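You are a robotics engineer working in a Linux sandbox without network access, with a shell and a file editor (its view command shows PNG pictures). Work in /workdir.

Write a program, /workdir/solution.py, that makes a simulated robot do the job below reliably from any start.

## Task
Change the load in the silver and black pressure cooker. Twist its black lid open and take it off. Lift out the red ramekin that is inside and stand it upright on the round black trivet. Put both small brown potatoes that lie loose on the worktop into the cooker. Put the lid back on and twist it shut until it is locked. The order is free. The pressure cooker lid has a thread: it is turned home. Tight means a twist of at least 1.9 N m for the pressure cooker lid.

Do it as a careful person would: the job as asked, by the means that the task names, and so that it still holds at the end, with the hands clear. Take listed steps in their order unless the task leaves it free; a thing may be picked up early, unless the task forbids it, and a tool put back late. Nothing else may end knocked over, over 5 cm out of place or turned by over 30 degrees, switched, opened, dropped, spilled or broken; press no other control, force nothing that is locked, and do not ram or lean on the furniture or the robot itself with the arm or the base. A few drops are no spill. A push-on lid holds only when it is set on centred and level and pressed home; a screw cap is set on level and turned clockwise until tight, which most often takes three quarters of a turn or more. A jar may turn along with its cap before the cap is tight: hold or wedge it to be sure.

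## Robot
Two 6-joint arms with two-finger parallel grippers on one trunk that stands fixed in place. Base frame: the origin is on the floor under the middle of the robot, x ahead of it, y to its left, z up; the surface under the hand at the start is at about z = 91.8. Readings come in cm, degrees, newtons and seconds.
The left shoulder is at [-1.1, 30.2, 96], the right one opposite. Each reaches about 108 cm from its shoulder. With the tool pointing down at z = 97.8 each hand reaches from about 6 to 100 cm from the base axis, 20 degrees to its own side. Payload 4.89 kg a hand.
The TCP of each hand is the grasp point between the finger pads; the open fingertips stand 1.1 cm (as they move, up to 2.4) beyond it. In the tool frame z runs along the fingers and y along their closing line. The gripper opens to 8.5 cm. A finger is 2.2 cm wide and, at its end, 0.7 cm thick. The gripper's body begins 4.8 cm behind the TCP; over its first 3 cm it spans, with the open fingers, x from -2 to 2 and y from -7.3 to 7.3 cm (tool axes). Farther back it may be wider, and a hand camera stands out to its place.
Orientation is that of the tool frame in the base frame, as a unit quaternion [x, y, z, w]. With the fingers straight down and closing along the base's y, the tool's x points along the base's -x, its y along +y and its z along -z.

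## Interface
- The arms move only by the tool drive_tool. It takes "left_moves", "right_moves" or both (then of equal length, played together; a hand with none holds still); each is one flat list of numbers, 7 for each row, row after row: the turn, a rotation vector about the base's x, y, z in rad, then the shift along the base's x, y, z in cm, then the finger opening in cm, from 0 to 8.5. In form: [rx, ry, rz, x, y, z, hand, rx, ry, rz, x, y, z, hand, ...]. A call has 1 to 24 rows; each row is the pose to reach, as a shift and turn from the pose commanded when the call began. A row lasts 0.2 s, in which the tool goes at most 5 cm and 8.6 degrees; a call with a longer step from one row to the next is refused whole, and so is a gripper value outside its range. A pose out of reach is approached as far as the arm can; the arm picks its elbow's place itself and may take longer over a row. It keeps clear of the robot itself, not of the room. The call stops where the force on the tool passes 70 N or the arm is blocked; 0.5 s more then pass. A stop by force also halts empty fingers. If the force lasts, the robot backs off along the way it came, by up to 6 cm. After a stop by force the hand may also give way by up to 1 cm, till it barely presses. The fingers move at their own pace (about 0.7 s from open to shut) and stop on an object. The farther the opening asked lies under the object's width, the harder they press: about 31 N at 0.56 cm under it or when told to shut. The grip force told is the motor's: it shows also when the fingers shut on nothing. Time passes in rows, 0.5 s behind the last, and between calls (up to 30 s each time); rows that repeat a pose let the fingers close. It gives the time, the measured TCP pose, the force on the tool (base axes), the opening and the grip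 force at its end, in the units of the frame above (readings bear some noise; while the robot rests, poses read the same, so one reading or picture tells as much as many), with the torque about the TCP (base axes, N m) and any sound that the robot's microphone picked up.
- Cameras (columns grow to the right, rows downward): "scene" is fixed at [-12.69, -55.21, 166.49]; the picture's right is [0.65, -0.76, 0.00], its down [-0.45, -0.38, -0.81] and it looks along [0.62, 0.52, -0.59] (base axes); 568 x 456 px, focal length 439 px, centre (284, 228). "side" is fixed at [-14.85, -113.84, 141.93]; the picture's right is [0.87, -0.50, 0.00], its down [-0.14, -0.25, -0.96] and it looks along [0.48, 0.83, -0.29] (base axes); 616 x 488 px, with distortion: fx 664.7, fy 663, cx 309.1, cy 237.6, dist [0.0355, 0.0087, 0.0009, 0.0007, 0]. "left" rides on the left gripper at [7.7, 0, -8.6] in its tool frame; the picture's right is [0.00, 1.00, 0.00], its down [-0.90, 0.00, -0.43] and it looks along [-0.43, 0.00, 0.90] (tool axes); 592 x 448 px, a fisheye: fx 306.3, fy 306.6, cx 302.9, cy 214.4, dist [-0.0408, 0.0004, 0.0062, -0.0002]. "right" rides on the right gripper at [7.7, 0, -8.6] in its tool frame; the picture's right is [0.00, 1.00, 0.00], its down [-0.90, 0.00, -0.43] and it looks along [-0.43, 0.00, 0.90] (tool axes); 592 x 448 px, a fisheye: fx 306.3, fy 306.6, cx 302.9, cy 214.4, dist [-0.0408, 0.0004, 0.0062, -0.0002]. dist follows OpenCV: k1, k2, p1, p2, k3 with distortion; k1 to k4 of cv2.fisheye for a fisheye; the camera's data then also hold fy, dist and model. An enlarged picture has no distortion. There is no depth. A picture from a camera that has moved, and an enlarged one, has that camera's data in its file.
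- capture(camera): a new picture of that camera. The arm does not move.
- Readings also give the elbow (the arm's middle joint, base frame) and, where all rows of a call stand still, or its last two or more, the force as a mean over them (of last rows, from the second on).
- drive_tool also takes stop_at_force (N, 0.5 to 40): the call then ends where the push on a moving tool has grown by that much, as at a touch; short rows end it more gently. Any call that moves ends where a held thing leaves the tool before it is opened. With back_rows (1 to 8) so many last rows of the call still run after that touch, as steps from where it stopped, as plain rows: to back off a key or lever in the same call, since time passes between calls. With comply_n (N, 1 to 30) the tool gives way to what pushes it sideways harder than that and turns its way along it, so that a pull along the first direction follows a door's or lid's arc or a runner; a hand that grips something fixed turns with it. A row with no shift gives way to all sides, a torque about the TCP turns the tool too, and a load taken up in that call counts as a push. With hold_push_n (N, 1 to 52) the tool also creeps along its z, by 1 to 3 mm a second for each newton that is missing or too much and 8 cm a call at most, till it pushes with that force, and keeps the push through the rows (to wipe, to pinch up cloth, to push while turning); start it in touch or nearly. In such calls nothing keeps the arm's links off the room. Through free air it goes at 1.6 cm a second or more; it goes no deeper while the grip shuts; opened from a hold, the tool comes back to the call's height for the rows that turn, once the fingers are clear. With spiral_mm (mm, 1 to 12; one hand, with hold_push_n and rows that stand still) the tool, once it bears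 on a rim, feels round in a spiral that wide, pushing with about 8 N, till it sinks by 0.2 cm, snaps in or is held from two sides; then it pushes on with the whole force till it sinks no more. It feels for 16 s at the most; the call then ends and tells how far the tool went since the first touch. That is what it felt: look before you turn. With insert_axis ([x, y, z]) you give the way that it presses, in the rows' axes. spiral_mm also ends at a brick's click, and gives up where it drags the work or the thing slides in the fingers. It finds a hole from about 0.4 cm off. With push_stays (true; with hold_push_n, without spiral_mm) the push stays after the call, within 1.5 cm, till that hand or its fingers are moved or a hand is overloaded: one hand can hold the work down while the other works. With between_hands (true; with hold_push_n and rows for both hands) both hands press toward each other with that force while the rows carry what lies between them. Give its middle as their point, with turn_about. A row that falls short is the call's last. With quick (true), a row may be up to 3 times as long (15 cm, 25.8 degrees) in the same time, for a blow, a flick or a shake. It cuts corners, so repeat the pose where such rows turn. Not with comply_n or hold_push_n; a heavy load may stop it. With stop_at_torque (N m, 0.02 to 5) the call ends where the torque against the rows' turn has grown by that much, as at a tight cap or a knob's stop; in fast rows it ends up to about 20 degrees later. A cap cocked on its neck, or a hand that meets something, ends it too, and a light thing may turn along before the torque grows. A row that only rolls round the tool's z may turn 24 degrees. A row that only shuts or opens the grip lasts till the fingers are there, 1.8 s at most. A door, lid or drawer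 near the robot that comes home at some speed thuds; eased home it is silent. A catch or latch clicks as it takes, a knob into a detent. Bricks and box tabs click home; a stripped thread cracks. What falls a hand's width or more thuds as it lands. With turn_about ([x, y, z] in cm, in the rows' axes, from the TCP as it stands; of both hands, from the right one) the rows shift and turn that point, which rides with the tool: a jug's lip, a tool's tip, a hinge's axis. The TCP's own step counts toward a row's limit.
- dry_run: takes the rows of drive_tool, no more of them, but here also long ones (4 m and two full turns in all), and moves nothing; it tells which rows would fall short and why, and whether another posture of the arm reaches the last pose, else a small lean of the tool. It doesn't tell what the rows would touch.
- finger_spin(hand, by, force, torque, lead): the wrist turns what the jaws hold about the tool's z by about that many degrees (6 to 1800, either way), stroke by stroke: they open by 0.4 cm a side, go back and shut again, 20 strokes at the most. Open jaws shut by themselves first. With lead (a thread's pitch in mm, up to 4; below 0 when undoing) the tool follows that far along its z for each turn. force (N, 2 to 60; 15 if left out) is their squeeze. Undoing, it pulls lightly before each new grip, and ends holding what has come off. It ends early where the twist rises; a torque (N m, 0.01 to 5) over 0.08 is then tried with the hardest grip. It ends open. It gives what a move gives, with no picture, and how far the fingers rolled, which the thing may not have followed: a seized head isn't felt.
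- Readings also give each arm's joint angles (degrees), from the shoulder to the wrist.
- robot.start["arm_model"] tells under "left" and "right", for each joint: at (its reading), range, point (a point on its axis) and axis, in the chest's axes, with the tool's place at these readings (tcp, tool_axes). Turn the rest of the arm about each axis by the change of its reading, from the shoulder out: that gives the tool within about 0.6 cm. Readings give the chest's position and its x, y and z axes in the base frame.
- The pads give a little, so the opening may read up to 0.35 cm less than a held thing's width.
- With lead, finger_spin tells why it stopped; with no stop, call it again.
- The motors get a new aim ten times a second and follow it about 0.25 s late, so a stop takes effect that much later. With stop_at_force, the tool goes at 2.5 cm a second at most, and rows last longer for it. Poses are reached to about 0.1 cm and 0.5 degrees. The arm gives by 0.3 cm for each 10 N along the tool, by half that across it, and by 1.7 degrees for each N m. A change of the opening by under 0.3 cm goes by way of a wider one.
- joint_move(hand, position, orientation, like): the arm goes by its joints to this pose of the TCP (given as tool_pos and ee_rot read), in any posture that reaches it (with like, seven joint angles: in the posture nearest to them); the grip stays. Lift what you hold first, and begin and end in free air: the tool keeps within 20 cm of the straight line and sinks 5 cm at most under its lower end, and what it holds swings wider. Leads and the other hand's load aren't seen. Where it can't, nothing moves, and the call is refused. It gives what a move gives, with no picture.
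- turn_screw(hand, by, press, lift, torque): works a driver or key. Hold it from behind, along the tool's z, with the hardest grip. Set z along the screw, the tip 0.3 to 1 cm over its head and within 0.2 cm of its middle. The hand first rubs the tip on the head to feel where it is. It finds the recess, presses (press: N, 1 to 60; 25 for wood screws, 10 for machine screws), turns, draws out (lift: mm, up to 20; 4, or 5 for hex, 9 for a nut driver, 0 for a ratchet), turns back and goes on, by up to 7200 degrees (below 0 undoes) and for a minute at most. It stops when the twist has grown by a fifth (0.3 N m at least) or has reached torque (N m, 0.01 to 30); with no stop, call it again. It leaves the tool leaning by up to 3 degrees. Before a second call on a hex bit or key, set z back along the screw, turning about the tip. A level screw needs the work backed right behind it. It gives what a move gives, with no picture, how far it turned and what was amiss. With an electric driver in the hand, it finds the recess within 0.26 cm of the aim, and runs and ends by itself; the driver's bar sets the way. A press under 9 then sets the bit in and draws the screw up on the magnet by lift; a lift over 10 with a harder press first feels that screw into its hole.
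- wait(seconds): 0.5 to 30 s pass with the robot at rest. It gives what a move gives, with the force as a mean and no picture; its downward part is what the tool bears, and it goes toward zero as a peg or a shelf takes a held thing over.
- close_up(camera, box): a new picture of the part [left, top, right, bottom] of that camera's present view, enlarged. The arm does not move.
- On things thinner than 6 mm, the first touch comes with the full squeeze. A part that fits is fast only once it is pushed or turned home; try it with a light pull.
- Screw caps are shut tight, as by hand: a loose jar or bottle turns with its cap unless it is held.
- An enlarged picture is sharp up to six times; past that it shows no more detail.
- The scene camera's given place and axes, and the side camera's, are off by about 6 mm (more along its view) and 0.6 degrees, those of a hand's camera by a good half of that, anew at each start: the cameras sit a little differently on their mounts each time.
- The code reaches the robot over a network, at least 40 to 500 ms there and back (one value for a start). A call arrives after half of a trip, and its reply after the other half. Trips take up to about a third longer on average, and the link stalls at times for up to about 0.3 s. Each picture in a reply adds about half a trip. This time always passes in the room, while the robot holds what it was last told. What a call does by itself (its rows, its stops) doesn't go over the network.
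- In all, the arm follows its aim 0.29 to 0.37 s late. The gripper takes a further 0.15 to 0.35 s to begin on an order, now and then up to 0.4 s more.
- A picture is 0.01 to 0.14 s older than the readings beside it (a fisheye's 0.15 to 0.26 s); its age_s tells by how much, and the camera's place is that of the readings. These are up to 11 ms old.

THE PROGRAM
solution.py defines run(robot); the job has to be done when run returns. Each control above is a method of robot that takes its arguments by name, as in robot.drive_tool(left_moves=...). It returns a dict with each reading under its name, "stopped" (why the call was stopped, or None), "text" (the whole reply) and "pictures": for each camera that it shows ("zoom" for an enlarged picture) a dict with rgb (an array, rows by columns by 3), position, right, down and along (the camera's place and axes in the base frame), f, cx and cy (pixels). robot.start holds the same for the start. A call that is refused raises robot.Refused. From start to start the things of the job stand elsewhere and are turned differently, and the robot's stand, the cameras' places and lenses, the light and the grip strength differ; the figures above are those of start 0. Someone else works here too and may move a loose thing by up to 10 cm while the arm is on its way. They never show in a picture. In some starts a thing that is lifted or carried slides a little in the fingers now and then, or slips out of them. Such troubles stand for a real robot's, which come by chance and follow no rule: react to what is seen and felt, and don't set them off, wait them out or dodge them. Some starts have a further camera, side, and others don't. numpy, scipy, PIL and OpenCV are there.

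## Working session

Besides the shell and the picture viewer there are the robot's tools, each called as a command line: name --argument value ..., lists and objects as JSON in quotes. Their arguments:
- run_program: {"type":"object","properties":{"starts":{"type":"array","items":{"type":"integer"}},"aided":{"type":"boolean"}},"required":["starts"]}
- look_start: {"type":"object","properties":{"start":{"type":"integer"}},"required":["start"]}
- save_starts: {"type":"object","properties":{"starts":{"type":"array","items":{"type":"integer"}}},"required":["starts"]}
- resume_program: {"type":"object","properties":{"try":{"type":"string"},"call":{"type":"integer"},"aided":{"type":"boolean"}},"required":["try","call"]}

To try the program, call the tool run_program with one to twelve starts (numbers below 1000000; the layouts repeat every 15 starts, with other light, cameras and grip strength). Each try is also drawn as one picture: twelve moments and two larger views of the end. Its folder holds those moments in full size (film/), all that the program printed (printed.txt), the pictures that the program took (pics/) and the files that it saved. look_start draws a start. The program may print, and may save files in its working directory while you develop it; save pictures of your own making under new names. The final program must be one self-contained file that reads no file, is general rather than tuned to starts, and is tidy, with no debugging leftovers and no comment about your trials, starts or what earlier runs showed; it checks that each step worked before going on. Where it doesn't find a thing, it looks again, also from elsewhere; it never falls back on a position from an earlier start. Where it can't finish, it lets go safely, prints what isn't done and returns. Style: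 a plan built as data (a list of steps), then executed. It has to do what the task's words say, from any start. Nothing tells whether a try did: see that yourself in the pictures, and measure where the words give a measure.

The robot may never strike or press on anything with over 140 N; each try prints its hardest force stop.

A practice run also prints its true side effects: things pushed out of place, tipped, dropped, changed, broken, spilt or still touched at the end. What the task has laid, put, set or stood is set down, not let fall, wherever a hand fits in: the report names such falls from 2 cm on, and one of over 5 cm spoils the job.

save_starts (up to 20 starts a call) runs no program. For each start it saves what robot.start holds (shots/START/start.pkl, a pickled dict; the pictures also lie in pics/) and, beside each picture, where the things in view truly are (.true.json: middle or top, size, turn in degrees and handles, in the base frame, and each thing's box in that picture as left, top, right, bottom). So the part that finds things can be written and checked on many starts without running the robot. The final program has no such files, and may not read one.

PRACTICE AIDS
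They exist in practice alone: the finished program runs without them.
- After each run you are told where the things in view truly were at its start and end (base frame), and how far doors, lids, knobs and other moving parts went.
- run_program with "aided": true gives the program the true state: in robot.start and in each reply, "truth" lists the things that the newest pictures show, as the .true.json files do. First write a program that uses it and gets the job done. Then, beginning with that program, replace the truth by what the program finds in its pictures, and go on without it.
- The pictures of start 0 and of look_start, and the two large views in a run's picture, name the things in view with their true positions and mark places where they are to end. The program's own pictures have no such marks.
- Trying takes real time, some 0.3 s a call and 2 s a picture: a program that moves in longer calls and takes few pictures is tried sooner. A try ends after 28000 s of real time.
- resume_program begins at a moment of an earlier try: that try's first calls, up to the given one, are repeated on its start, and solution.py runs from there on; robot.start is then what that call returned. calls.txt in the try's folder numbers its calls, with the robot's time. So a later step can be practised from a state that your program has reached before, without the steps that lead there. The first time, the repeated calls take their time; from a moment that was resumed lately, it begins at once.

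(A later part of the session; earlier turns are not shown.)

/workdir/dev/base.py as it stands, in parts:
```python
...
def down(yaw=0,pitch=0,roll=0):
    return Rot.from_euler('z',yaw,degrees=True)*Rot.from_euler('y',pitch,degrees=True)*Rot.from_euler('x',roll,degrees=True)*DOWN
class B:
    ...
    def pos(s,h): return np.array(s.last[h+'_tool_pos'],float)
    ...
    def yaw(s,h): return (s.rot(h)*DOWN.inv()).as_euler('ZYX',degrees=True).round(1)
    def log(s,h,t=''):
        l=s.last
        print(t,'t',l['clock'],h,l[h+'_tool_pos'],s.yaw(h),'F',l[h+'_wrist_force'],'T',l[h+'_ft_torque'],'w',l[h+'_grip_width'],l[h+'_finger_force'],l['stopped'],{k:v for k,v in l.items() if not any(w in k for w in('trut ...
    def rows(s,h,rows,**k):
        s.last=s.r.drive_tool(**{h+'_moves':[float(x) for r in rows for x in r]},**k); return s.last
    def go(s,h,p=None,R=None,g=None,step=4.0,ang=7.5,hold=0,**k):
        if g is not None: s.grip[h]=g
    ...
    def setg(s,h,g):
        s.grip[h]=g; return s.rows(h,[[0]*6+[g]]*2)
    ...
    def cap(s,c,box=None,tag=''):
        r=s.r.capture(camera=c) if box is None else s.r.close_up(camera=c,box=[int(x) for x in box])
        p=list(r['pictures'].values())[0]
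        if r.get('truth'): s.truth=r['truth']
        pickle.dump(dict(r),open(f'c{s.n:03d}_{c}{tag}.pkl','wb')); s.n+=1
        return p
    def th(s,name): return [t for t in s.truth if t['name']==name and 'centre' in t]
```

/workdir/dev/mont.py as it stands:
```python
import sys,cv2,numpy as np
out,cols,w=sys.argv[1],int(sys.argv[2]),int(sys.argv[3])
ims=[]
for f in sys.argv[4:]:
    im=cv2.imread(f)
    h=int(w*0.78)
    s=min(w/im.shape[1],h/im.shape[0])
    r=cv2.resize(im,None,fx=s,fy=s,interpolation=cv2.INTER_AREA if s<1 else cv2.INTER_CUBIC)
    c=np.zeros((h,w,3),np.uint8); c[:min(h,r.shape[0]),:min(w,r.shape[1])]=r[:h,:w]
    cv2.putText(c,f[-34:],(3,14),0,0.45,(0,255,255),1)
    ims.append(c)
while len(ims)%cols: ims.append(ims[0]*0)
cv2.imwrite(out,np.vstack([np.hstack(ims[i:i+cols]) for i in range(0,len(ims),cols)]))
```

resume_program --try "002_start0" --call 32 --aided true

```text
start 0: the program ran to its end; ended at 95 s after 46 calls; force stops 0; side effects: pressure cooker/cap is still touched; picture: runs/003_start0/film.png
truly, at the start (base frame, cm): pressure cooker middle [60.0, 0.0, 100.0], turned -90.0 degrees; trivet top [44.7, 35.5, 93.6], turned -172.0 degrees; potato middle [56.1, -44.2, 93.5], turned -10.0 degrees; potato middle [49.9, -34.3, 93.9], turned 61.0 degrees; pressure cooker lid middle [60.0, 0.0, 111.9], turned -90.0 degrees; cooker cook key middle [49.0, 2.3, 96.2], slid to -0.0 (shut 0.0, open 0.2); cooker off key middle [49.0, -2.3, 96.2], slid to -0.0 (shut 0.0, open 0.2); pressure cooker cord middle [64.0, -23.9, 94.7]; pressure cooker plug middle [67.0, -27.0, 92.9], turned -90.0 degrees; trivet middle [44.7, 35.5, 92.7], turned -172.0 degrees
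truly, at the end (base frame, cm): pressure cooker middle [60.3, 0.3, 100.0], turned -135.0 degrees; ramekin middle [60.4, 0.3, 97.1], turned -135.0 degrees; trivet top [44.7, 35.5, 93.6], turned -172.0 degrees; potato middle [56.1, -44.2, 93.5], turned -10.0 degrees; potato middle [49.9, -34.3, 93.9], turned 61.0 degrees; pressure cooker lid middle [60.3, 0.3, 111.9], turned -104.0 degrees; cooker off key middle [51.0, 6.5, 96.2], slid to -0.0 (shut 0.0, open 0.2); cooker cook key middle [54.2, 9.7, 96.2], slid to -0.0 (shut 0.0, open 0.2); pressure cooker cord middle [53.6, -21.9, 94.4]; trivet middle [44.7, 35.5, 92.7], turned -172.0 degrees; pressure cooker plug middle [56.9, -25.6, 92.9], turned -91.0 degrees; linen drawer middle [57.5, 3.6, 77.0], slid to 0.0 (shut 0.0, open 40.0); pastry brush middle [65.0, 33.0, 92.4], turned -86.0 degrees; whisk middle [74.0, 28.0, 94.5], turned -88.0 degrees; cheese bowl middle [96.0, 8.0, 95.2], turned -90.0 degrees
truly, parts that move: cooker cook key slides from 0 (shut) to 2 (open) mm: -0 at the start, -0 to -0 on the way, -0 at the end; cooker off key slides from 0 (shut) to 2 (open) mm: -0 at the start, -0 to -0 on the way, -0 at the end; linen drawer slides from 0 (shut) to 400 (open) mm: 0 at the start, 0 to 0 on the way, 0 at the end; end drawer slides from 0 (shut) to 400 (open) mm: 0 at the start, 0 to 0 on the way, 0 at the end
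w t 76.5 right [60.24, -0.02, 115.16] [-72.9  -0.2  -0.1] F [-1.0, 0.5, -8.8] T [-0.08, -0.12, 1.36] w 2.33 30.6 None {}
tw t 77.8 right [60.2, 0.03, 115.16] [-78.1  -0.2  -0.1] F [1.2, -1.9, -9.2] T [0.1, 0.2, 1.19] w 2.37 30.6 None {}
tw [('pressure cooker', [60.1, 0.3, 100.0], -99.0, 0), ('pressure cooker lid', [60.1, 0.3, 112.0], -60.0, 0)]
tw t 79.6 right [60.23, 0.09, 115.17] [-82.8  -0.2  -0.1] F [-0.5, 0.1, -10.0] T [-0.18, -0.24, 1.18] w 2.41 30.8 None {}
tw t 80.9 right [60.23, 0.1, 115.18] [-88.1  -0.1   0.1] F [0.1, 0.7, -10.3] T [-0.19, -0.17, 1.03] w 2.5 30.9 None {}
tw t 82.3 right [60.19, -0.0, 115.18] [-93.4  -0.1   0.1] F [-1.8, -1.2, -10.3] T [-0.21, -0.07, 1.09] w 2.5 30.7 None {}
tw [('pressure cooker', [60.1, 0.3, 100.0], -109.0, 0), ('pressure cooker lid', [60.1, 0.3, 112.0], -72.0, 0)]
tw t 84.0 right [60.21, 0.03, 115.19] [-98.3  -0.2   0. ] F [0.3, -0.7, -7.2] T [-0.02, 0.04, 1.21] w 2.54 30.4 None {}
tw [('pressure cooker', [60.2, 0.3, 100.0], -113.0, 0), ('pressure cooker lid', [60.2, 0.3, 112.0], -76.0, 0)]
tw t 85.7 right [60.23, 0.09, 115.17] [-105.1   -0.3    0. ] F [-1.1, 0.0, -8.7] T [-0.15, -0.09, 1.02] w 2.61 31.1 None {}
tw [('pressure cooker', [60.2, 0.4, 100.0], -117.0, 0), ('pressure cooker lid', [60.2, 0.4, 112.0], -82.0, 0)]
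tw t 87.4 right [60.24, 0.09, 115.18] [-1.101e+02 -3.000e-01  1.000e-01] F [-2.2, 0.2, -9.1] T [-0.53, -0.27, 1.2] w 2.67 30.8 None {}
tw [('pressure cooker', [60.2, 0.4, 100.0], -121.0, 0), ('pressure cooker lid', [60.2, 0.4, 112.0], -87.0, 0)]
tw t 89.1 right [60.34, 0.07, 115.19] [-1.15e+02 -5.00e-01  1.00e-01] F [-1.6, 1.1, -7.8] T [0.3, 0.11, 1.49] w 2.67 30.6 None {}
tw [('pressure cooker', [60.3, 0.4, 100.0], -125.0, 0), ('pressure cooker lid', [60.3, 0.4, 112.0], -91.0, 0)]
tw t 90.8 right [60.24, 0.02, 115.21] [-1.2e+02 -5.0e-01  1.0e-01] F [0.4, -2.6, -6.3] T [0.27, 0.1, 1.34] w 2.69 30.7 None {}
tw [('pressure cooker', [60.3, 0.3, 100.0], -128.0, 0), ('pressure cooker lid', [60.3, 0.3, 112.0], -96.0, 0)]
tw t 92.5 right [60.25, 0.06, 115.21] [-1.25e+02 -3.00e-01  1.00e-01] F [0.1, 0.3, -8.6] T [0.19, 0.02, 1.46] w 2.71 31.3 None {}
tw [('pressure cooker', [60.3, 0.3, 100.0], -131.0, 0), ('pressure cooker lid', [60.3, 0.3, 111.9], -100.0, 0)]
tw t 94.2 right [60.26, -0.02, 115.21] [-1.297e+02 -1.000e-01  2.000e-01] F [2.3, 0.6, -7.4] T [0.58, 0.07, 1.32] w 2.76 30.3 None {}
tw [('pressure cooker', [60.3, 0.3, 100.0], -135.0, 0), ('pressure cooker lid', [60.3, 0.3, 111.9], -104.0, 0)]
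```

```bash
cd /workdir; head -24 runs/003_start0/printed.txt | cut -c1-260; R=runs/003_start0/pics; ls $R | grep png | tr '\n' ' '; python dev/mont.py pics/m.jpg 3 640 $(ls $R/*_left.png | tail -2) $(ls $R/*zoom.png | tail -1)
```

```text
 t 43.4 right [51.97, -34.11, 120.05] [-20.   -0.1   0.2] F [0.1, 0.6, -5.4] T [0.0, 0.0, 0.02] w 1.58 30.9 None {}
 t 46.3 left [61.99, 1.96, 121.98] [-30.    0.3   0.4] F [0.0, -0.1, -0.2] T [-0.01, -0.03, 0.02] w 8.52 0.1 None {}
[{'name': 'ramekin', 'centre': [60.1, -0.1, 97.1], 'size': [9.0, 8.8, 4.6], 'yaw': -89.0, 'tilt': 0, 'foot_top_z': [94.8, 99.4]}]
 t 48.2 left [65.85, -2.13, 113.96] [-29.9  -0.1  -0.3] F [0.1, 0.4, 0.0] T [0.02, 0.0, 0.01] w 8.52 0.0 None {}
 t 57.2 right [60.22, -0.07, 118.75] [-20.   -0.1   0.2] F [-0.1, 0.0, -6.5] T [0.02, 0.0, -0.01] w 1.58 30.5 None {}
down t 60.3 right [60.12, -0.08, 115.14] [-19.9  -0.1   0.4] F [-5.5, -2.8, -5.8] T [0.11, 0.09, 0.09] w 1.58 30.9 stopped in row 11 (right hand): the force on the tool changed by as much as was asked; the commanded pose now lies on the row's line, as far alon
set [('pressure cooker', [60.1, -0.1, 100.0], -89.0, 0), ('pressure cooker lid', [60.1, -0.1, 112.0], -20.0, 0)]
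tw t 62.0 right [60.12, -0.09, 115.13] [-24.7  -0.    0.4] F [-4.0, -3.2, -5.7] T [-0.09, -0.09, 0.19] w 1.58 31.2 None {}
tw t 63.3 right [60.12, -0.09, 115.13] [-29.5   0.1   0.2] F [-6.7, -5.9, -5.4] T [-0.01, -0.19, 0.19] w 1.58 30.6 None {}
tw t 64.7 right [60.12, -0.09, 115.12] [-34.2   0.    0.1] F [-5.5, -5.0, -6.1] T [0.06, -0.05, 0.48] w 1.58 30.6 None {}
tw [('pressure cooker', [60.1, -0.1, 100.0], -89.0, 0), ('pressure cooker lid', [60.1, -0.1, 112.0], -34.0, 0)]
tw t 66.3 right [60.13, -0.06, 115.12] [-38.9   0.1  -0.1] F [-4.6, -4.3, -9.3] T [-0.1, -0.33, 0.58] w 1.61 30.3 None {}
tw t 67.7 right [60.13, -0.05, 115.12] [-43.2   0.    0. ] F [-4.9, -4.7, -5.7] T [-0.03, 0.31, 0.96] w 1.61 30.8 None {}
tw t 69.1 right [60.16, -0.08, 115.12] [-48.2  -0.1   0. ] F [-2.8, -2.3, -7.7] T [0.0, 0.08, 1.05] w 1.77 30.9 None {}
tw [('pressure cooker', [60.1, 0.0, 100.0], -90.0, 0), ('pressure cooker lid', [60.1, 0.0, 112.0], -43.0, 0)]
tw t 70.9 right [60.19, -0.1, 115.11] [-52.9  -0.3  -0.1] F [-0.5, -4.6, -6.6] T [-0.05, 0.11, 1.19] w 1.87 31.1 None {}
tw t 72.2 right [60.2, -0.12, 115.12] [-57.6  -0.4   0.1] F [-1.8, -4.0, -7.0] T [-0.02, 0.05, 1.22] w 2.03 30.7 None {}
tw t 73.5 right [60.21, 0.01, 115.13] [-62.7  -0.1   0.1] F [-2.4, -2.7, -8.0] T [-0.12, -0.16, 1.24] w 2.14 30.9 None {}
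tw [('pressure cooker', [60.0, 0.2, 100.0], -92.0, 0), ('pressure cooker lid', [60.0, 0.2, 112.0], -49.0, 0)]
tw t 75.2 right [60.26, -0.02, 115.13] [-67.8  -0.3   0. ] F [-0.1, -0.9, -9.9] T [-0.06, -0.12, 1.21] w 2.23 30.8 None {}
tw t 76.5 right [60.24, -0.02, 115.16] [-72.9  -0.2  -0.1] F [-1.0, 0.5, -8.8] T [-0.08, -0.12, 1.36] w 2.33 30.6 None {}
tw t 77.8 right [60.2, 0.03, 115.16] [-78.1  -0.2  -0.1] F [1.2, -1.9, -9.2] T [0.1, 0.2, 1.19] w 2.37 30.6 None {}
tw [('pressure cooker', [60.1, 0.3, 100.0], -99.0, 0), ('pressure cooker lid', [60.1, 0.3, 112.0], -60.0, 0)]
tw t 79.6 right [60.23, 0.09, 115.17] [-82.8  -0.2  -0.1] F [-0.5, 0.1, -10.0] T [-0.18, -0.24, 1.18] w 2.41 30.8 None {}
040_zoom.png 044_left.png 046_left.png 047_zoom.png 055_right.png 059_right.png 064_right.png 069_right.png 074_right.png 078_right.png 081_right.png 083_right.png 085_right.png 088_right.png 090_right.png 092_right.png 095_right.png 
```

View /workdir/pics/m.jpg

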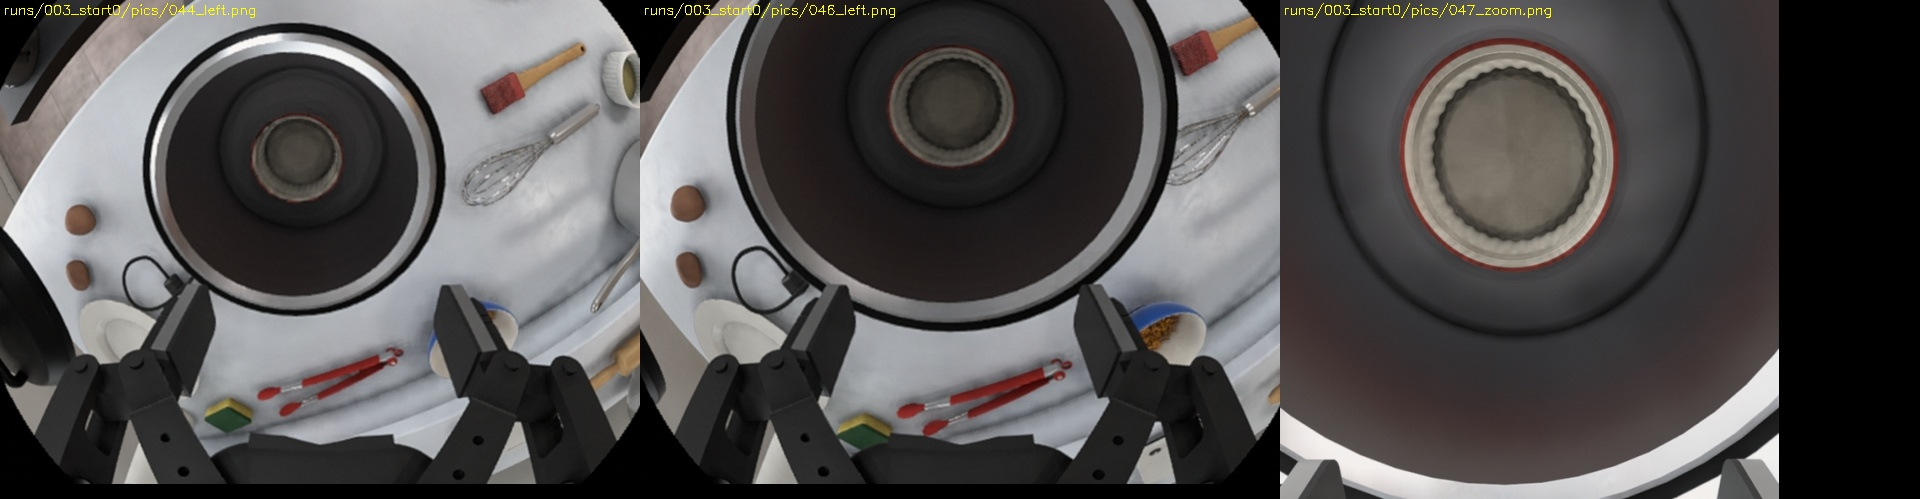

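```bash
cd /workdir; cat > dev/cam.py <<'E'
import numpy as np, cv2, pickle, json
def load(f):
    if f.endswith('.pkl'): return list(pickle.load(open(f,'rb'))['pictures'].values())[0]
    p=json.load(open(f[:-4]+'.json')); p={k:(np.array(v) if isinstance(v,list) else v) for k,v in p.items()}
    p['rgb']=cv2.imread(f)[:,:,::-1].copy(); return p
def project(p,P):
    A=np.array([p['right'],p['down'],p['along']]); c=(np.asarray(P,float)-p['position'])@A.T
    x,y,z=c[...,0],c[...,1],c[...,2]
    if p.get('model')=='fisheye':
        r=np.hypot(x,y)+1e-9; t=np.arctan2(r,z); k=p['dist']; td=t*(1+k[0]*t**2+k[1]*t**4+k[2]*t**6+k[3]*t**8); a,b=x*td/r,y*td/r
    else:
        a,b=x/z,y/z
        if 'dist' in p:
            k1,k2,p1,p2,k3=p['dist']; r2=a*a+b*b; g=1+k1*r2+k2*r2**2+k3*r2**3
            a,b=a*g+2*p1*a*b+p2*(r2+2*a*a),b*g+p1*(r2+2*b*b)+2*p2*a*b
    return np.stack([p['cx']+p['f']*a,p['cy']+p.get('fy',p['f'])*b],-1)
def polar(p,c,z,rmax=13,dr=.02):
    r=np.arange(0,rmax,dr); a=np.radians(np.arange(0,360,2))
    P=np.stack([c[0]+r[None]*np.cos(a)[:,None],c[1]+r[None]*np.sin(a)[:,None],np.full((len(a),len(r)),z)],-1)
    uv=project(p,P).astype(np.float32); return r,cv2.remap(p['rgb'],uv[...,0],uv[...,1],cv2.INTER_LINEAR)
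def top(p,c,z,half=13,res=.04,grid=True,gam=.6):
    g=np.arange(-half,half,res); X,Y=np.meshgrid(c[0]-g,c[1]-g,indexing='ij')
    uv=project(p,np.stack([X,Y,X*0+z],-1)).astype(np.float32); im=cv2.remap(p['rgb'],uv[...,0],uv[...,1],cv2.INTER_CUBIC)
    im=(255*(im/255.)**gam).astype(np.uint8)
    if grid:
        m=int(half/res)
        for k in range(-int(half),int(half)+1):
            q=int(m+k/res); L=10 if k%5==0 else 4
            cv2.line(im,(q,m-L),(q,m+L),(0,255,0),1); cv2.line(im,(m-L,q),(m+L,q),(0,255,0),1)
    return im
E
python - <<'E'
import sys; sys.path.insert(0,'/workdir/dev')
from cam import *
R='/workdir/runs/003_start0/pics/'
a=top(load(R+'044_left.png'),[60.1,-.1],108.3)
b=top(load(R+'047_zoom.png'),[60.1,-.1],99.4,6.5,.02)
c=top(load('/workdir/runs/002_start0/pics/009_zoom.png'),[60,0],115.2)
d=top(load(R+'046_left.png'),[60.1,-.1],95)
e=top(load('/workdir/runs/002_start0/pics/008_right.png'),[60,0],109.5)
f=top(load('/workdir/runs/002_start0/pics/013_right.png'),[60,0],115.2)
cv2.imwrite('/workdir/pics/m.jpg',np.vstack([np.hstack([a,b,d]),np.hstack([c,f,e])])[:,:,::-1])
E
```

```text
(no output)
```

View /workdir/pics/m.jpg

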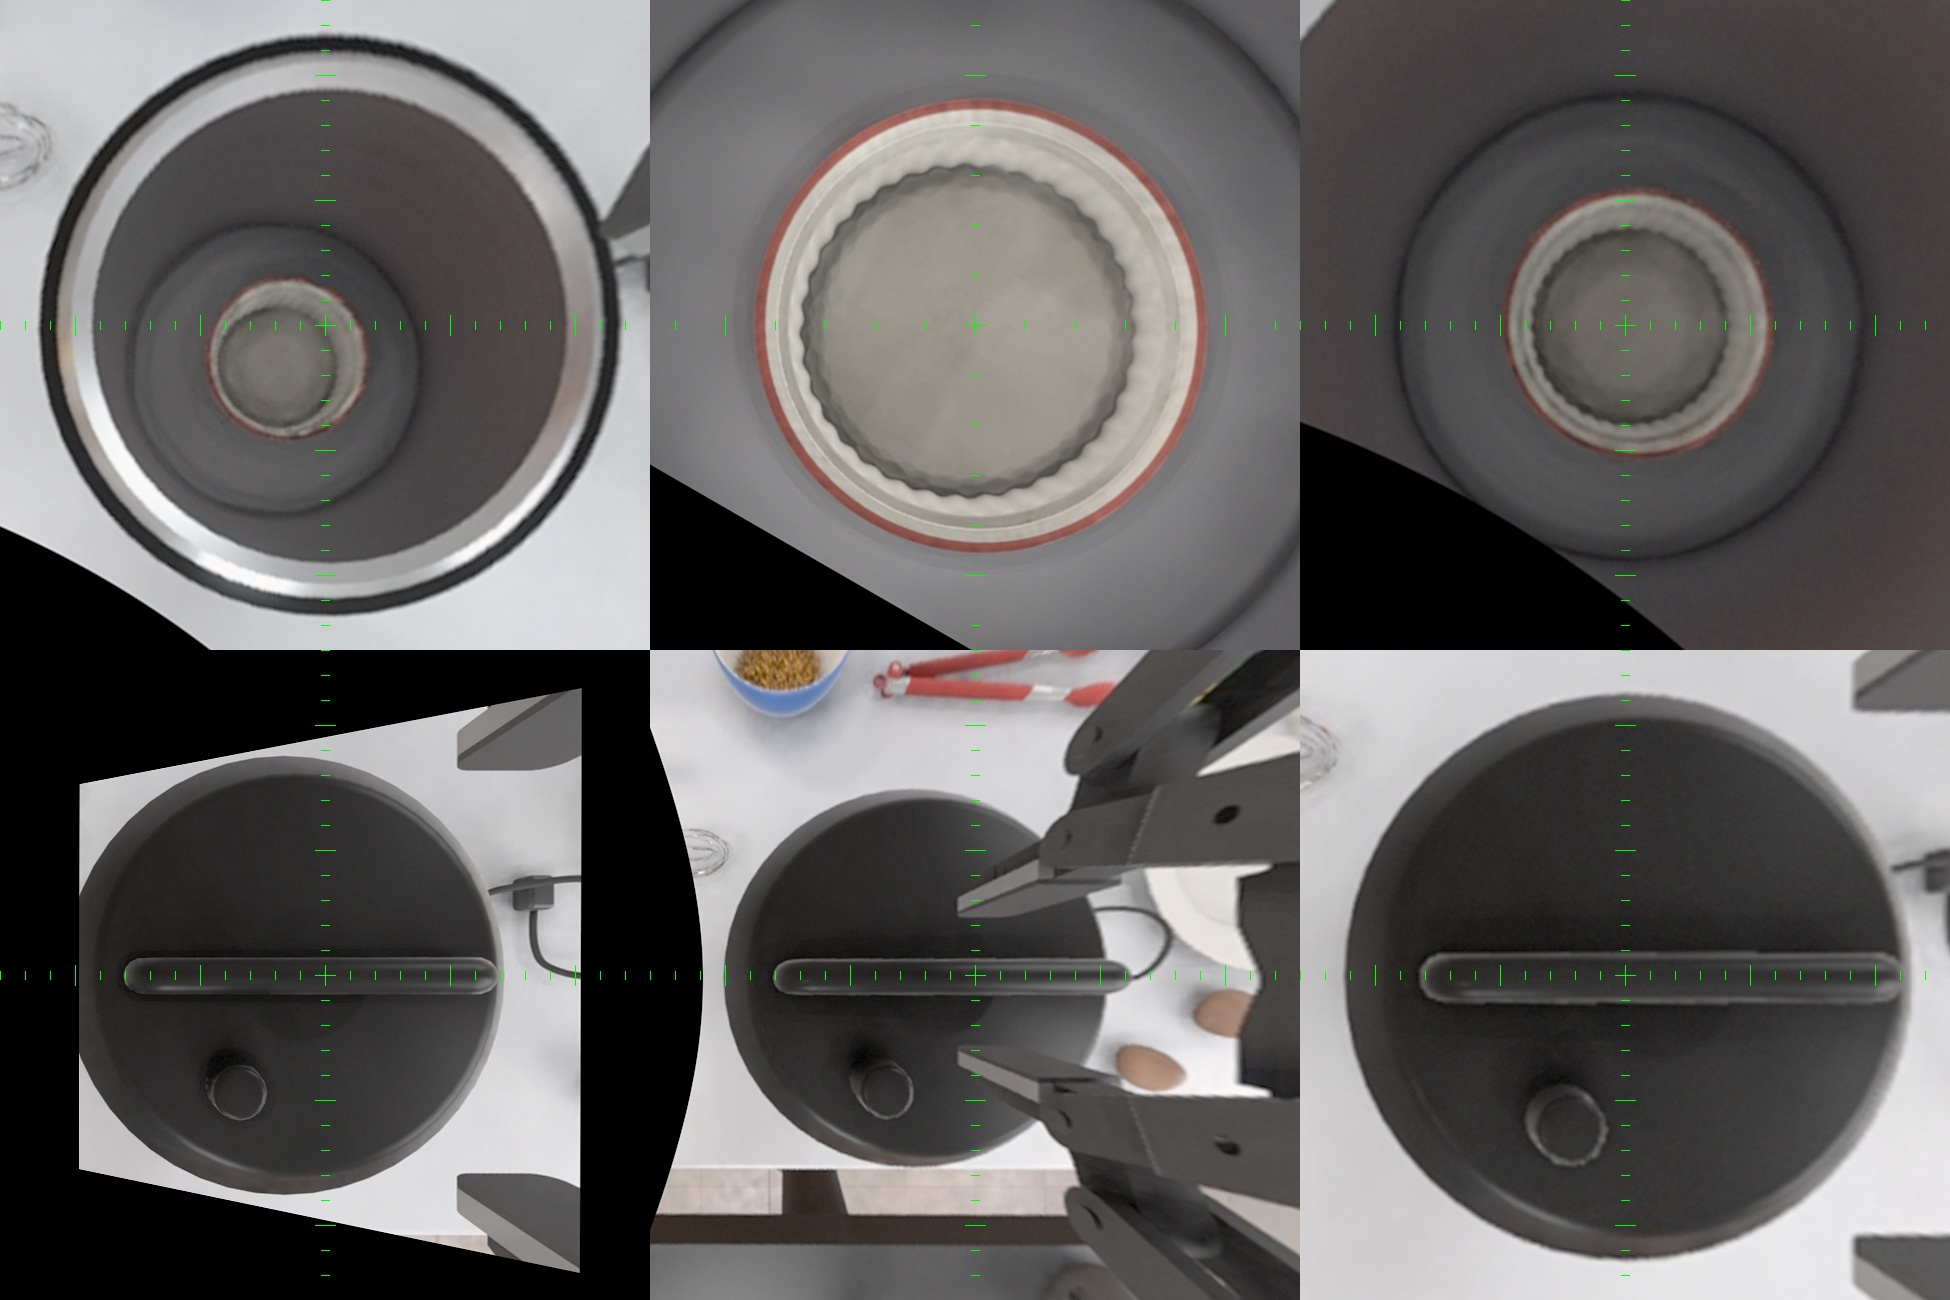

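```bash
cd /workdir; cat > dev/e3.py <<'E'
def run(robot):
    b=B(robot)
    h='left'
    def tr(t):
        b.cap(h); print(t,[(x['name'],x['centre'],x['yaw'],x['tilt']) for x in b.truth if x['name'] in('pressure cooker','pressure cooker lid')])
    c=np.array(b.th('pressure cooker')[0]['centre'])
    b.go('right',[42,-35,125],down())
    b.go(h,[c[0]-4,c[1]+3,120],down(-90),g=5.5); b.log(h)
    b.go(h,[c[0],c[1],118],down(-90)); b.log(h)
    b.go(h,[c[0],c[1],115.5],down(-60)); b.log(h)
    b.go(h,[c[0],c[1],112],down(-60),step=.4,stop_at_force=10); b.log(h,'touch')
    b.rows(h,[[0]*6+[5.5]]*3,hold_push_n=45,push_stays=True); b.log(h,'push'); print(b.last['text'][-600:])
    for i in range(8):
        b.rows(h,[[0,0,np.radians(2*k),0,0,0,5.5] for k in range(1,5)],stop_at_torque=3.5,hold_push_n=45,push_stays=True); b.log(h,'tw'); tr('')
    for i in range(6):
        b.rows(h,[[0,0,-np.radians(4*k),0,0,0,5.5] for k in range(1,5)],stop_at_torque=3.5,hold_push_n=45,push_stays=True); b.log(h,'tw'); tr('')
    for i in range(12):
        b.rows(h,[[0,0,-np.radians(2*k),0,0,0,5.5] for k in range(1,5)],stop_at_torque=3.5,hold_push_n=45,push_stays=True); b.log(h,'tw'); tr('')
        if b.last[h+'_ft_torque'][2]>3.5: break
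E
cat dev/base.py dev/e3.py > solution.py
```

```text
(no output)
```

run_program --starts '[2]' --aided true

```text
start 2: the program ran to its end; ended at 51 s after 40 calls; force stops 0; side effects: pressure cooker/cap is still touched; picture: runs/004_start2/film.png
truly, at the start (base frame, cm): pressure cooker middle [65.0, 0.0, 100.0], turned -90.0 degrees; trivet top [54.0, 34.4, 93.6], turned 62.0 degrees; potato middle [54.7, -19.8, 93.5], turned -18.0 degrees; potato middle [45.6, -32.6, 93.9], turned -55.0 degrees; pressure cooker lid middle [65.0, 0.0, 111.9], turned -90.0 degrees; cooker off key middle [54.0, -2.3, 96.2], slid to -0.0 (shut 0.0, open 0.2); cooker cook key middle [54.0, 2.3, 96.2], slid to -0.0 (shut 0.0, open 0.2); pressure cooker cord middle [69.0, -23.9, 94.7]
truly, at the end (base frame, cm): pressure cooker middle [65.0, 0.0, 100.0], turned -96.0 degrees; trivet top [54.0, 34.4, 93.6], turned 62.0 degrees; potato middle [54.7, -19.8, 93.5], turned -18.0 degrees; potato middle [45.6, -32.6, 93.9], turned -55.0 degrees; pressure cooker lid middle [65.0, 0.0, 111.9], turned -98.0 degrees; cooker cook key middle [54.3, 3.5, 96.2], slid to -0.0 (shut 0.0, open 0.2); cooker off key middle [53.9, -1.1, 96.2], slid to -0.0 (shut 0.0, open 0.2); pressure cooker cord middle [68.4, -23.9, 94.6]; pressure cooker plug middle [72.0, -27.0, 92.9], turned -90.0 degrees; linen drawer middle [62.5, 3.6, 77.0], slid to 0.0 (shut 0.0, open 40.0); pastry brush middle [70.0, 33.0, 92.4], turned -86.0 degrees; whisk middle [79.0, 28.0, 94.5], turned -88.0 degrees; trivet middle [54.0, 34.4, 92.7], turned 62.0 degrees; cheese bowl middle [101.0, 8.0, 95.2], turned -90.0 degrees
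truly, parts that move: cooker off key slides from 0 (shut) to 2 (open) mm: -0 at the start, -0 to -0 on the way, -0 at the end; cooker cook key slides from 0 (shut) to 2 (open) mm: -0 at the start, -0 to -0 on the way, -0 at the end; linen drawer slides from 0 (shut) to 400 (open) mm: 0 at the start, 0 to 0 on the way, 0 at the end
, 0.3, 43.7] T [0.0, 0.02, -1.06] w 8.83 0.0 None {'left_still pressing with': 45}
 [('pressure cooker', [65.0, 0.0, 100.0], -90.0, 0), ('pressure cooker lid', [65.0, 0.0, 112.0], -41.0, 0)]
tw t 32.9 left [64.87, 0.08, 111.81] [-9.6 -0.5 -0.2] F [1.9, -1.1, 44.4] T [0.15, 0.22, 1.17] w 8.83 0.9 None {'left_still pressing with': 45}
 [('pressure cooker', [65.0, 0.0, 100.0], -90.0, 0), ('pressure cooker lid', [65.0, 0.0, 112.0], -53.0, 0)]
tw t 35.0 left [64.96, 0.11, 111.79] [-26.8  -0.6  -0.2] F [2.8, -0.4, 45.4] T [0.12, 0.59, 0.65] w 8.83 0.3 None {'left_still pressing with': 45}
 [('pressure cooker', [65.0, 0.0, 100.0], -90.0, 0), ('pressure cooker lid', [65.0, 0.0, 112.0], -70.0, 0)]
tw t 37.1 left [64.94, 0.21, 111.62] [-42.9  -0.7   0.7] F [2.7, 2.2, 40.4] T [0.22, 0.17, 0.53] w 8.77 0.0 None {'left_still pressing with': 45}
 [('pressure cooker', [65.0, 0.0, 100.0], -90.0, 0), ('pressure cooker lid', [65.0, 0.0, 112.0], -82.0, 0)]
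tw t 39.3 left [64.8, 0.47, 111.08] [-57.9  -0.9   1.4] F [-7.7, 10.6, 37.9] T [0.11, -0.51, 1.04] w 8.77 0.0 None {'left_still pressing with': 45}
 [('pressure cooker', [65.0, 0.0, 100.0], -90.0, 0), ('pressure cooker lid', [65.0, 0.0, 112.0], -82.0, 0)]
tw t 41.4 left [64.76, 0.6, 110.93] [-72.9  -1.1   1. ] F [-7.7, 15.2, 43.6] T [-0.29, -0.17, 1.56] w 8.77 0.0 None {'left_still pressing with': 45}
 [('pressure cooker', [65.0, 0.0, 100.0], -90.0, 0), ('pressure cooker lid', [65.0, 0.0, 111.9], -88.0, 0)]
tw t 43.7 left [64.8, 0.7, 110.83] [-89.8  -0.8   0.3] F [-2.4, 18.7, 41.5] T [-0.42, 0.94, 0.75] w 8.77 0.0 None {'left_still pressing with': 45}
 [('pressure cooker', [65.1, -0.1, 100.0], -91.0, 0), ('pressure cooker lid', [65.1, -0.1, 111.9], -93.0, 0)]
tw t 45.8 left [64.82, 0.21, 110.86] [-98.   -0.4   0.4] F [4.5, 0.2, 40.1] T [-0.08, 0.27, 0.87] w 8.77 0.0 None {'left_still pressing with': 45}
 [('pressure cooker', [65.1, -0.1, 100.0], -91.0, 0), ('pressure cooker lid', [65.1, -0.1, 111.9], -93.0, 0)]
tw t 47.9 left [64.89, 0.15, 110.83] [-102.3    0.     0.3] F [0.4, -2.1, 40.9] T [-0.01, -0.18, 3.23] w 8.77 0.0 None {'left_still pressing with': 45}
 [('pressure cooker', [65.1, -0.1, 100.0], -91.0, 0), ('pressure cooker lid', [65.1, -0.1, 111.9], -93.0, 0)]
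tw t 50.1 left [64.85, 0.14, 110.85] [-109.2    0.7    0.5] F [-1.6, -1.0, 43.2] T [0.51, 0.23, 3.58] w 8.77 0.0 None {'left_still pressing with': 45}
 [('pressure cooker', [65.0, 0.0, 100.0], -96.0, 0), ('pressure cooker lid', [65.0, 0.0, 111.9], -98.0, 0)]
```

```bash
cd /workdir; cut -c1-200 runs/004*/printed.txt | head -50
```

```text
 t 4.9 left [61.05, 3.1, 120.24] [-90.2   0.2  -0. ] F [0.4, 0.9, -0.7] T [0.01, 0.01, 0.01] w 5.5 0.1 None {}
 t 6.2 left [65.09, -0.23, 117.87] [-90.1  -0.1   0.1] F [-0.7, 0.3, 0.3] T [-0.01, 0.0, -0.02] w 5.5 0.1 None {}
 t 8.2 left [64.83, 0.1, 115.32] [-59.8  -0.1   0.1] F [1.3, 0.5, -0.2] T [-0.02, -0.02, 0.0] w 5.5 0.1 None {}
touch t 10.1 left [64.96, 0.03, 114.63] [-59.8  -0.2  -0. ] F [-1.2, -0.6, 2.4] T [0.01, -0.02, 0.02] w 5.5 0.0 stopped in row 5 (left hand): the force on the tool changed by as much as was asked; the
push t 13.2 left [64.88, -0.01, 114.44] [-59.7  -0.6   0.5] F [1.5, -4.5, 33.1] T [0.0, 0.04, 0.01] w 6.05 12.4 None {'left_mean force': [1.13, -3.43, 27.89], 'left_still pressing with': 45, 'right_me
gles: [24.8, 31.4, 0.0, 49.5, 81.6, 90.1, -35.0]
left_elbow: [25.79, 32.12, 132.23]
right_tool_pos: [42.02, -34.97, 125.17]
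right_ee_rot: [0.0, 1.0, 0.0, 0.0]
right_wrist_force: [-0.7, -0.4, 0.1]
right_mean force: [-0.1, -0.03, -0.19]
right_ft_torque: [-0.03, 0.01, 0.03]
right_grip_width: 8.52
right_finger_force: 0.1
right_joint angles: [-10.4, -17.5, 0.0, 88.5, 70.9, 90.0, -10.3]
right_elbow: [-6.68, -38.84, 136.74]
left joints allow a turn about the tool's z of: [140.0, -210.0]
chest position: [-0.06, -0.02, 95.99]
chest axes: [[1.0, 0.0, 0.0007], [0.0, 1.0, 0.0001], [-0.0007, -0.0001, 1.0]]
tw t 15.8 left [65.03, 0.1, 112.95] [-52.1  -0.4   0.3] F [5.9, 0.4, 15.9] T [0.29, -0.23, -0.08] w 8.76 10.6 None {'left_still pressing with': 45}
 [('pressure cooker', [65.0, 0.0, 100.0], -90.0, 0), ('pressure cooker lid', [65.0, 0.0, 111.9], -90.0, 0)]
tw t 18.0 left [64.97, 0.11, 111.8] [-46.7  -0.4   0.4] F [7.3, -0.7, 41.2] T [0.22, 0.27, -1.48] w 8.83 0.6 None {'left_still pressing with': 45}
 [('pressure cooker', [65.0, 0.0, 100.0], -90.0, 0), ('pressure cooker lid', [65.0, 0.0, 111.9], -90.0, 0)]
tw t 20.1 left [64.96, 0.11, 111.8] [-39.   -0.5   0.4] F [6.8, -0.5, 44.8] T [0.37, 0.47, -1.69] w 8.83 0.7 None {'left_still pressing with': 45}
 [('pressure cooker', [65.0, 0.0, 100.0], -90.0, 0), ('pressure cooker lid', [65.0, 0.0, 111.9], -83.0, 0)]
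tw t 22.3 left [64.94, 0.1, 111.81] [-29.5  -0.6   0.3] F [5.4, 0.5, 43.6] T [0.29, 0.39, -1.06] w 8.83 0.1 None {'left_still pressing with': 45}
 [('pressure cooker', [65.0, 0.0, 100.0], -90.0, 0), ('pressure cooker lid', [65.0, 0.0, 112.0], -73.0, 0)]
tw t 24.5 left [64.92, 0.1, 111.82] [-21.   -0.6   0.4] F [-0.1, 0.8, 43.7] T [-0.05, 0.12, -0.48] w 8.83 0.1 None {'left_still pressing with': 45}
 [('pressure cooker', [65.0, 0.0, 100.0], -90.0, 0), ('pressure cooker lid', [65.0, 0.0, 112.0], -65.0, 0)]
tw t 26.6 left [64.94, 0.09, 111.82] [-12.6  -0.7   0.2] F [1.9, -0.7, 43.5] T [0.1, 0.14, -0.26] w 8.83 0.1 None {'left_still pressing with': 45}
 [('pressure cooker', [65.0, 0.0, 100.0], -90.0, 0), ('pressure cooker lid', [65.0, 0.0, 112.0], -56.0, 0)]
tw t 28.7 left [64.9, 0.09, 111.82] [-6.  -0.6  0.1] F [2.2, -0.5, 43.3] T [0.47, 0.57, -0.97] w 8.83 0.3 None {'left_still pressing with': 45}
 [('pressure cooker', [65.0, 0.0, 100.0], -90.0, 0), ('pressure cooker lid', [65.0, 0.0, 112.0], -49.0, 0)]
tw t 30.8 left [64.85, 0.09, 111.82] [ 2.1 -0.6 -0. ] F [2.5, 0.3, 43.7] T [0.0, 0.02, -1.06] w 8.83 0.0 None {'left_still pressing with': 45}
 [('pressure cooker', [65.0, 0.0, 100.0], -90.0, 0), ('pressure cooker lid', [65.0, 0.0, 112.0], -41.0, 0)]
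tw t 32.9 left [64.87, 0.08, 111.81] [-9.6 -0.5 -0.2] F [1.9, -1.1, 44.4] T [0.15, 0.22, 1.17] w 8.83 0.9 None {'left_still pressing with': 45}
 [('pressure cooker', [65.0, 0.0, 100.0], -90.0, 0), ('pressure cooker lid', [65.0, 0.0, 112.0], -53.0, 0)]
tw t 35.0 left [64.96, 0.11, 111.79] [-26.8  -0.6  -0.2] F [2.8, -0.4, 45.4] T [0.12, 0.59, 0.65] w 8.83 0.3 None {'left_still pressing with': 45}
 [('pressure cooker', [65.0, 0.0, 100.0], -90.0, 0), ('pressure cooker lid', [65.0, 0.0, 112.0], -70.0, 0)]
tw t 37.1 left [64.94, 0.21, 111.62] [-42.9  -0.7   0.7] F [2.7, 2.2, 40.4] T [0.22, 0.17, 0.53] w 8.77 0.0 None {'left_still pressing with': 45}
 [('pressure cooker', [65.0, 0.0, 100.0], -90.0, 0), ('pressure cooker lid', [65.0, 0.0, 112.0], -82.0, 0)]
tw t 39.3 left [64.8, 0.47, 111.08] [-57.9  -0.9   1.4] F [-7.7, 10.6, 37.9] T [0.11, -0.51, 1.04] w 8.77 0.0 None {'left_still pressing with': 45}
 [('pressure cooker', [65.0, 0.0, 100.0], -90.0, 0), ('pressure cooker lid', [65.0, 0.0, 112.0], -82.0, 0)]
tw t 41.4 left [64.76, 0.6, 110.93] [-72.9  -1.1   1. ] F [-7.7, 15.2, 43.6] T [-0.29, -0.17, 1.56] w 8.77 0.0 None {'left_still pressing with': 45}
 [('pressure cooker', [65.0, 0.0, 100.0], -90.0, 0), ('pressure cooker lid', [65.0, 0.0, 111.9], -88.0, 0)]
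tw t 43.7 left [64.8, 0.7, 110.83] [-89.8  -0.8   0.3] F [-2.4, 18.7, 41.5] T [-0.42, 0.94, 0.75] w 8.77 0.0 None {'left_still pressing with': 45}
 [('pressure cooker', [65.1, -0.1, 100.0], -91.0, 0), ('pressure cooker lid', [65.1, -0.1, 111.9], -93.0, 0)]
tw t 45.8 left [64.82, 0.21, 110.86] [-98.   -0.4   0.4] F [4.5, 0.2, 40.1] T [-0.08, 0.27, 0.87] w 8.77 0.0 None {'left_still pressing with': 45}
 [('pressure cooker', [65.1, -0.1, 100.0], -91.0, 0), ('pressure cooker lid', [65.1, -0.1, 111.9], -93.0, 0)]
tw t 47.9 left [64.89, 0.15, 110.83] [-102.3    0.     0.3] F [0.4, -2.1, 40.9] T [-0.01, -0.18, 3.23] w 8.77 0.0 None {'left_still pressing with': 45}
```

```bash
cd /workdir; R=runs/004_start2; ls $R/film | tr '\n' ' '; P=($R/pics/*_left.png); python dev/mont.py pics/m.png 3 560 ${P[1]} ${P[3]} ${P[8]} ${P[12]} ${P[16]} $R/film/06*; python -c "
import cv2,numpy as np
im=cv2.imread('pics/m.png'); cv2.imwrite('pics/m.jpg',(255*(im/255.)**0.55).astype(np.uint8))"
```

```text
00_0s.png 01_6s.png 02_6s.png 03_13s.png 04_20s.png 05_27s.png 06_27s.png 07_33s.png 08_39s.png 09_46s.png 10_46s.png 11_51s.png 
```

View /workdir/pics/m.jpg

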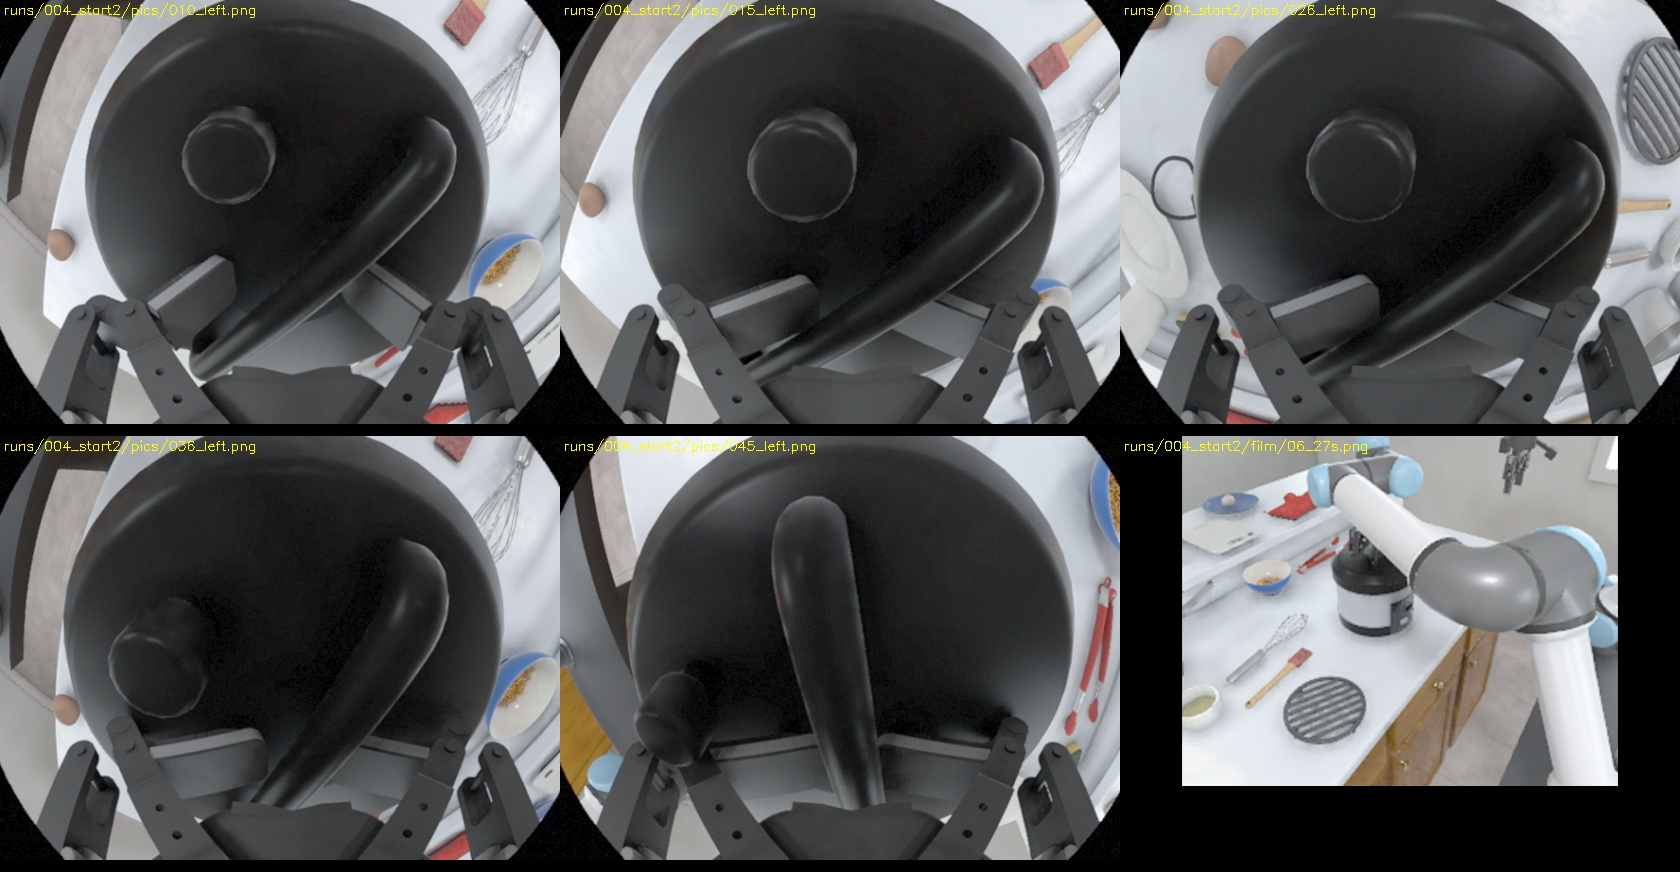

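```bash
cd /workdir; python - <<'E'
s=open('dev/base.py').read()
i=s.index("    def log("); j=s.index("    def rows(")
s=s[:i]+'''    def log(s,h,t=''):
        l=s.last
        x=[v for v in l['text'].split('\\n') if not any(w in v[:32] for w in('truth','joint','clock','tool_pos','ee_rot','wrist_f','ft_t','grip_w','finger_f','elbow','chest','mean force','still pressing'))]
        print(t,l['clock'],h[0],l[h+'_tool_pos'],s.yaw(h).tolist(),'F',l[h+'_wrist_force'],'T',l[h+'_ft_torque'],'w',l[h+'_grip_width'],l[h+'_finger_force'],*[v[:110] for v in x])
'''+s[j:]
open('dev/base.py','w').write(s)
E
cat > dev/e4.py <<'E'
def run(robot):
    b=B(robot)
    h='left'
    def tr(t):
        b.cap(h); print(t,[(x['centre'],x['yaw'],x['tilt']) for x in b.truth if x['name'] in('pressure cooker','pressure cooker lid')])
    c=np.array(b.th('pressure cooker')[0]['centre'])
    b.go('right',[42,-35,125],down())
    b.go(h,[c[0]-4,c[1]+3,120],down(-90),g=4.5)
    b.go(h,[c[0],c[1],118],down(-90),step=2,hold=1)
    b.go(h,[c[0],c[1],115.3],down(-90),step=1,hold=1); b.log(h)
    b.setg(h,0); b.log(h,'grip')
    P=28
    b.rows(h,[[0]*6+[0]]*3,hold_push_n=P,push_stays=True); b.log(h,'push')
    for i in range(4):
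        b.rows(h,[[0,0,np.radians(4*k),0,0,0,0] for k in range(1,5)],stop_at_torque=3.5,hold_push_n=P,push_stays=True); b.log(h,'tw'); tr('')
    b.go(h,b.pos(h)+[0,0,3],stop_at_force=40); b.log(h,'lift')
    b.go(h,[c[0],c[1],114],down(-42),step=.4,stop_at_force=10); b.log(h,'down'); tr('set')
    for i in range(7):
        b.rows(h,[[0,0,-np.radians(3*k),0,0,0,0] for k in range(1,5)],stop_at_torque=3.5,hold_push_n=P,push_stays=True); b.log(h,'tw'); tr('')
    b.setg(h,5.5); b.log(h,'open'); tr('')
    b.go(h,[c[0],c[1],119],down(-100)); b.log(h)
E
cat dev/base.py dev/e4.py > solution.py
```

```text
(no output)
```

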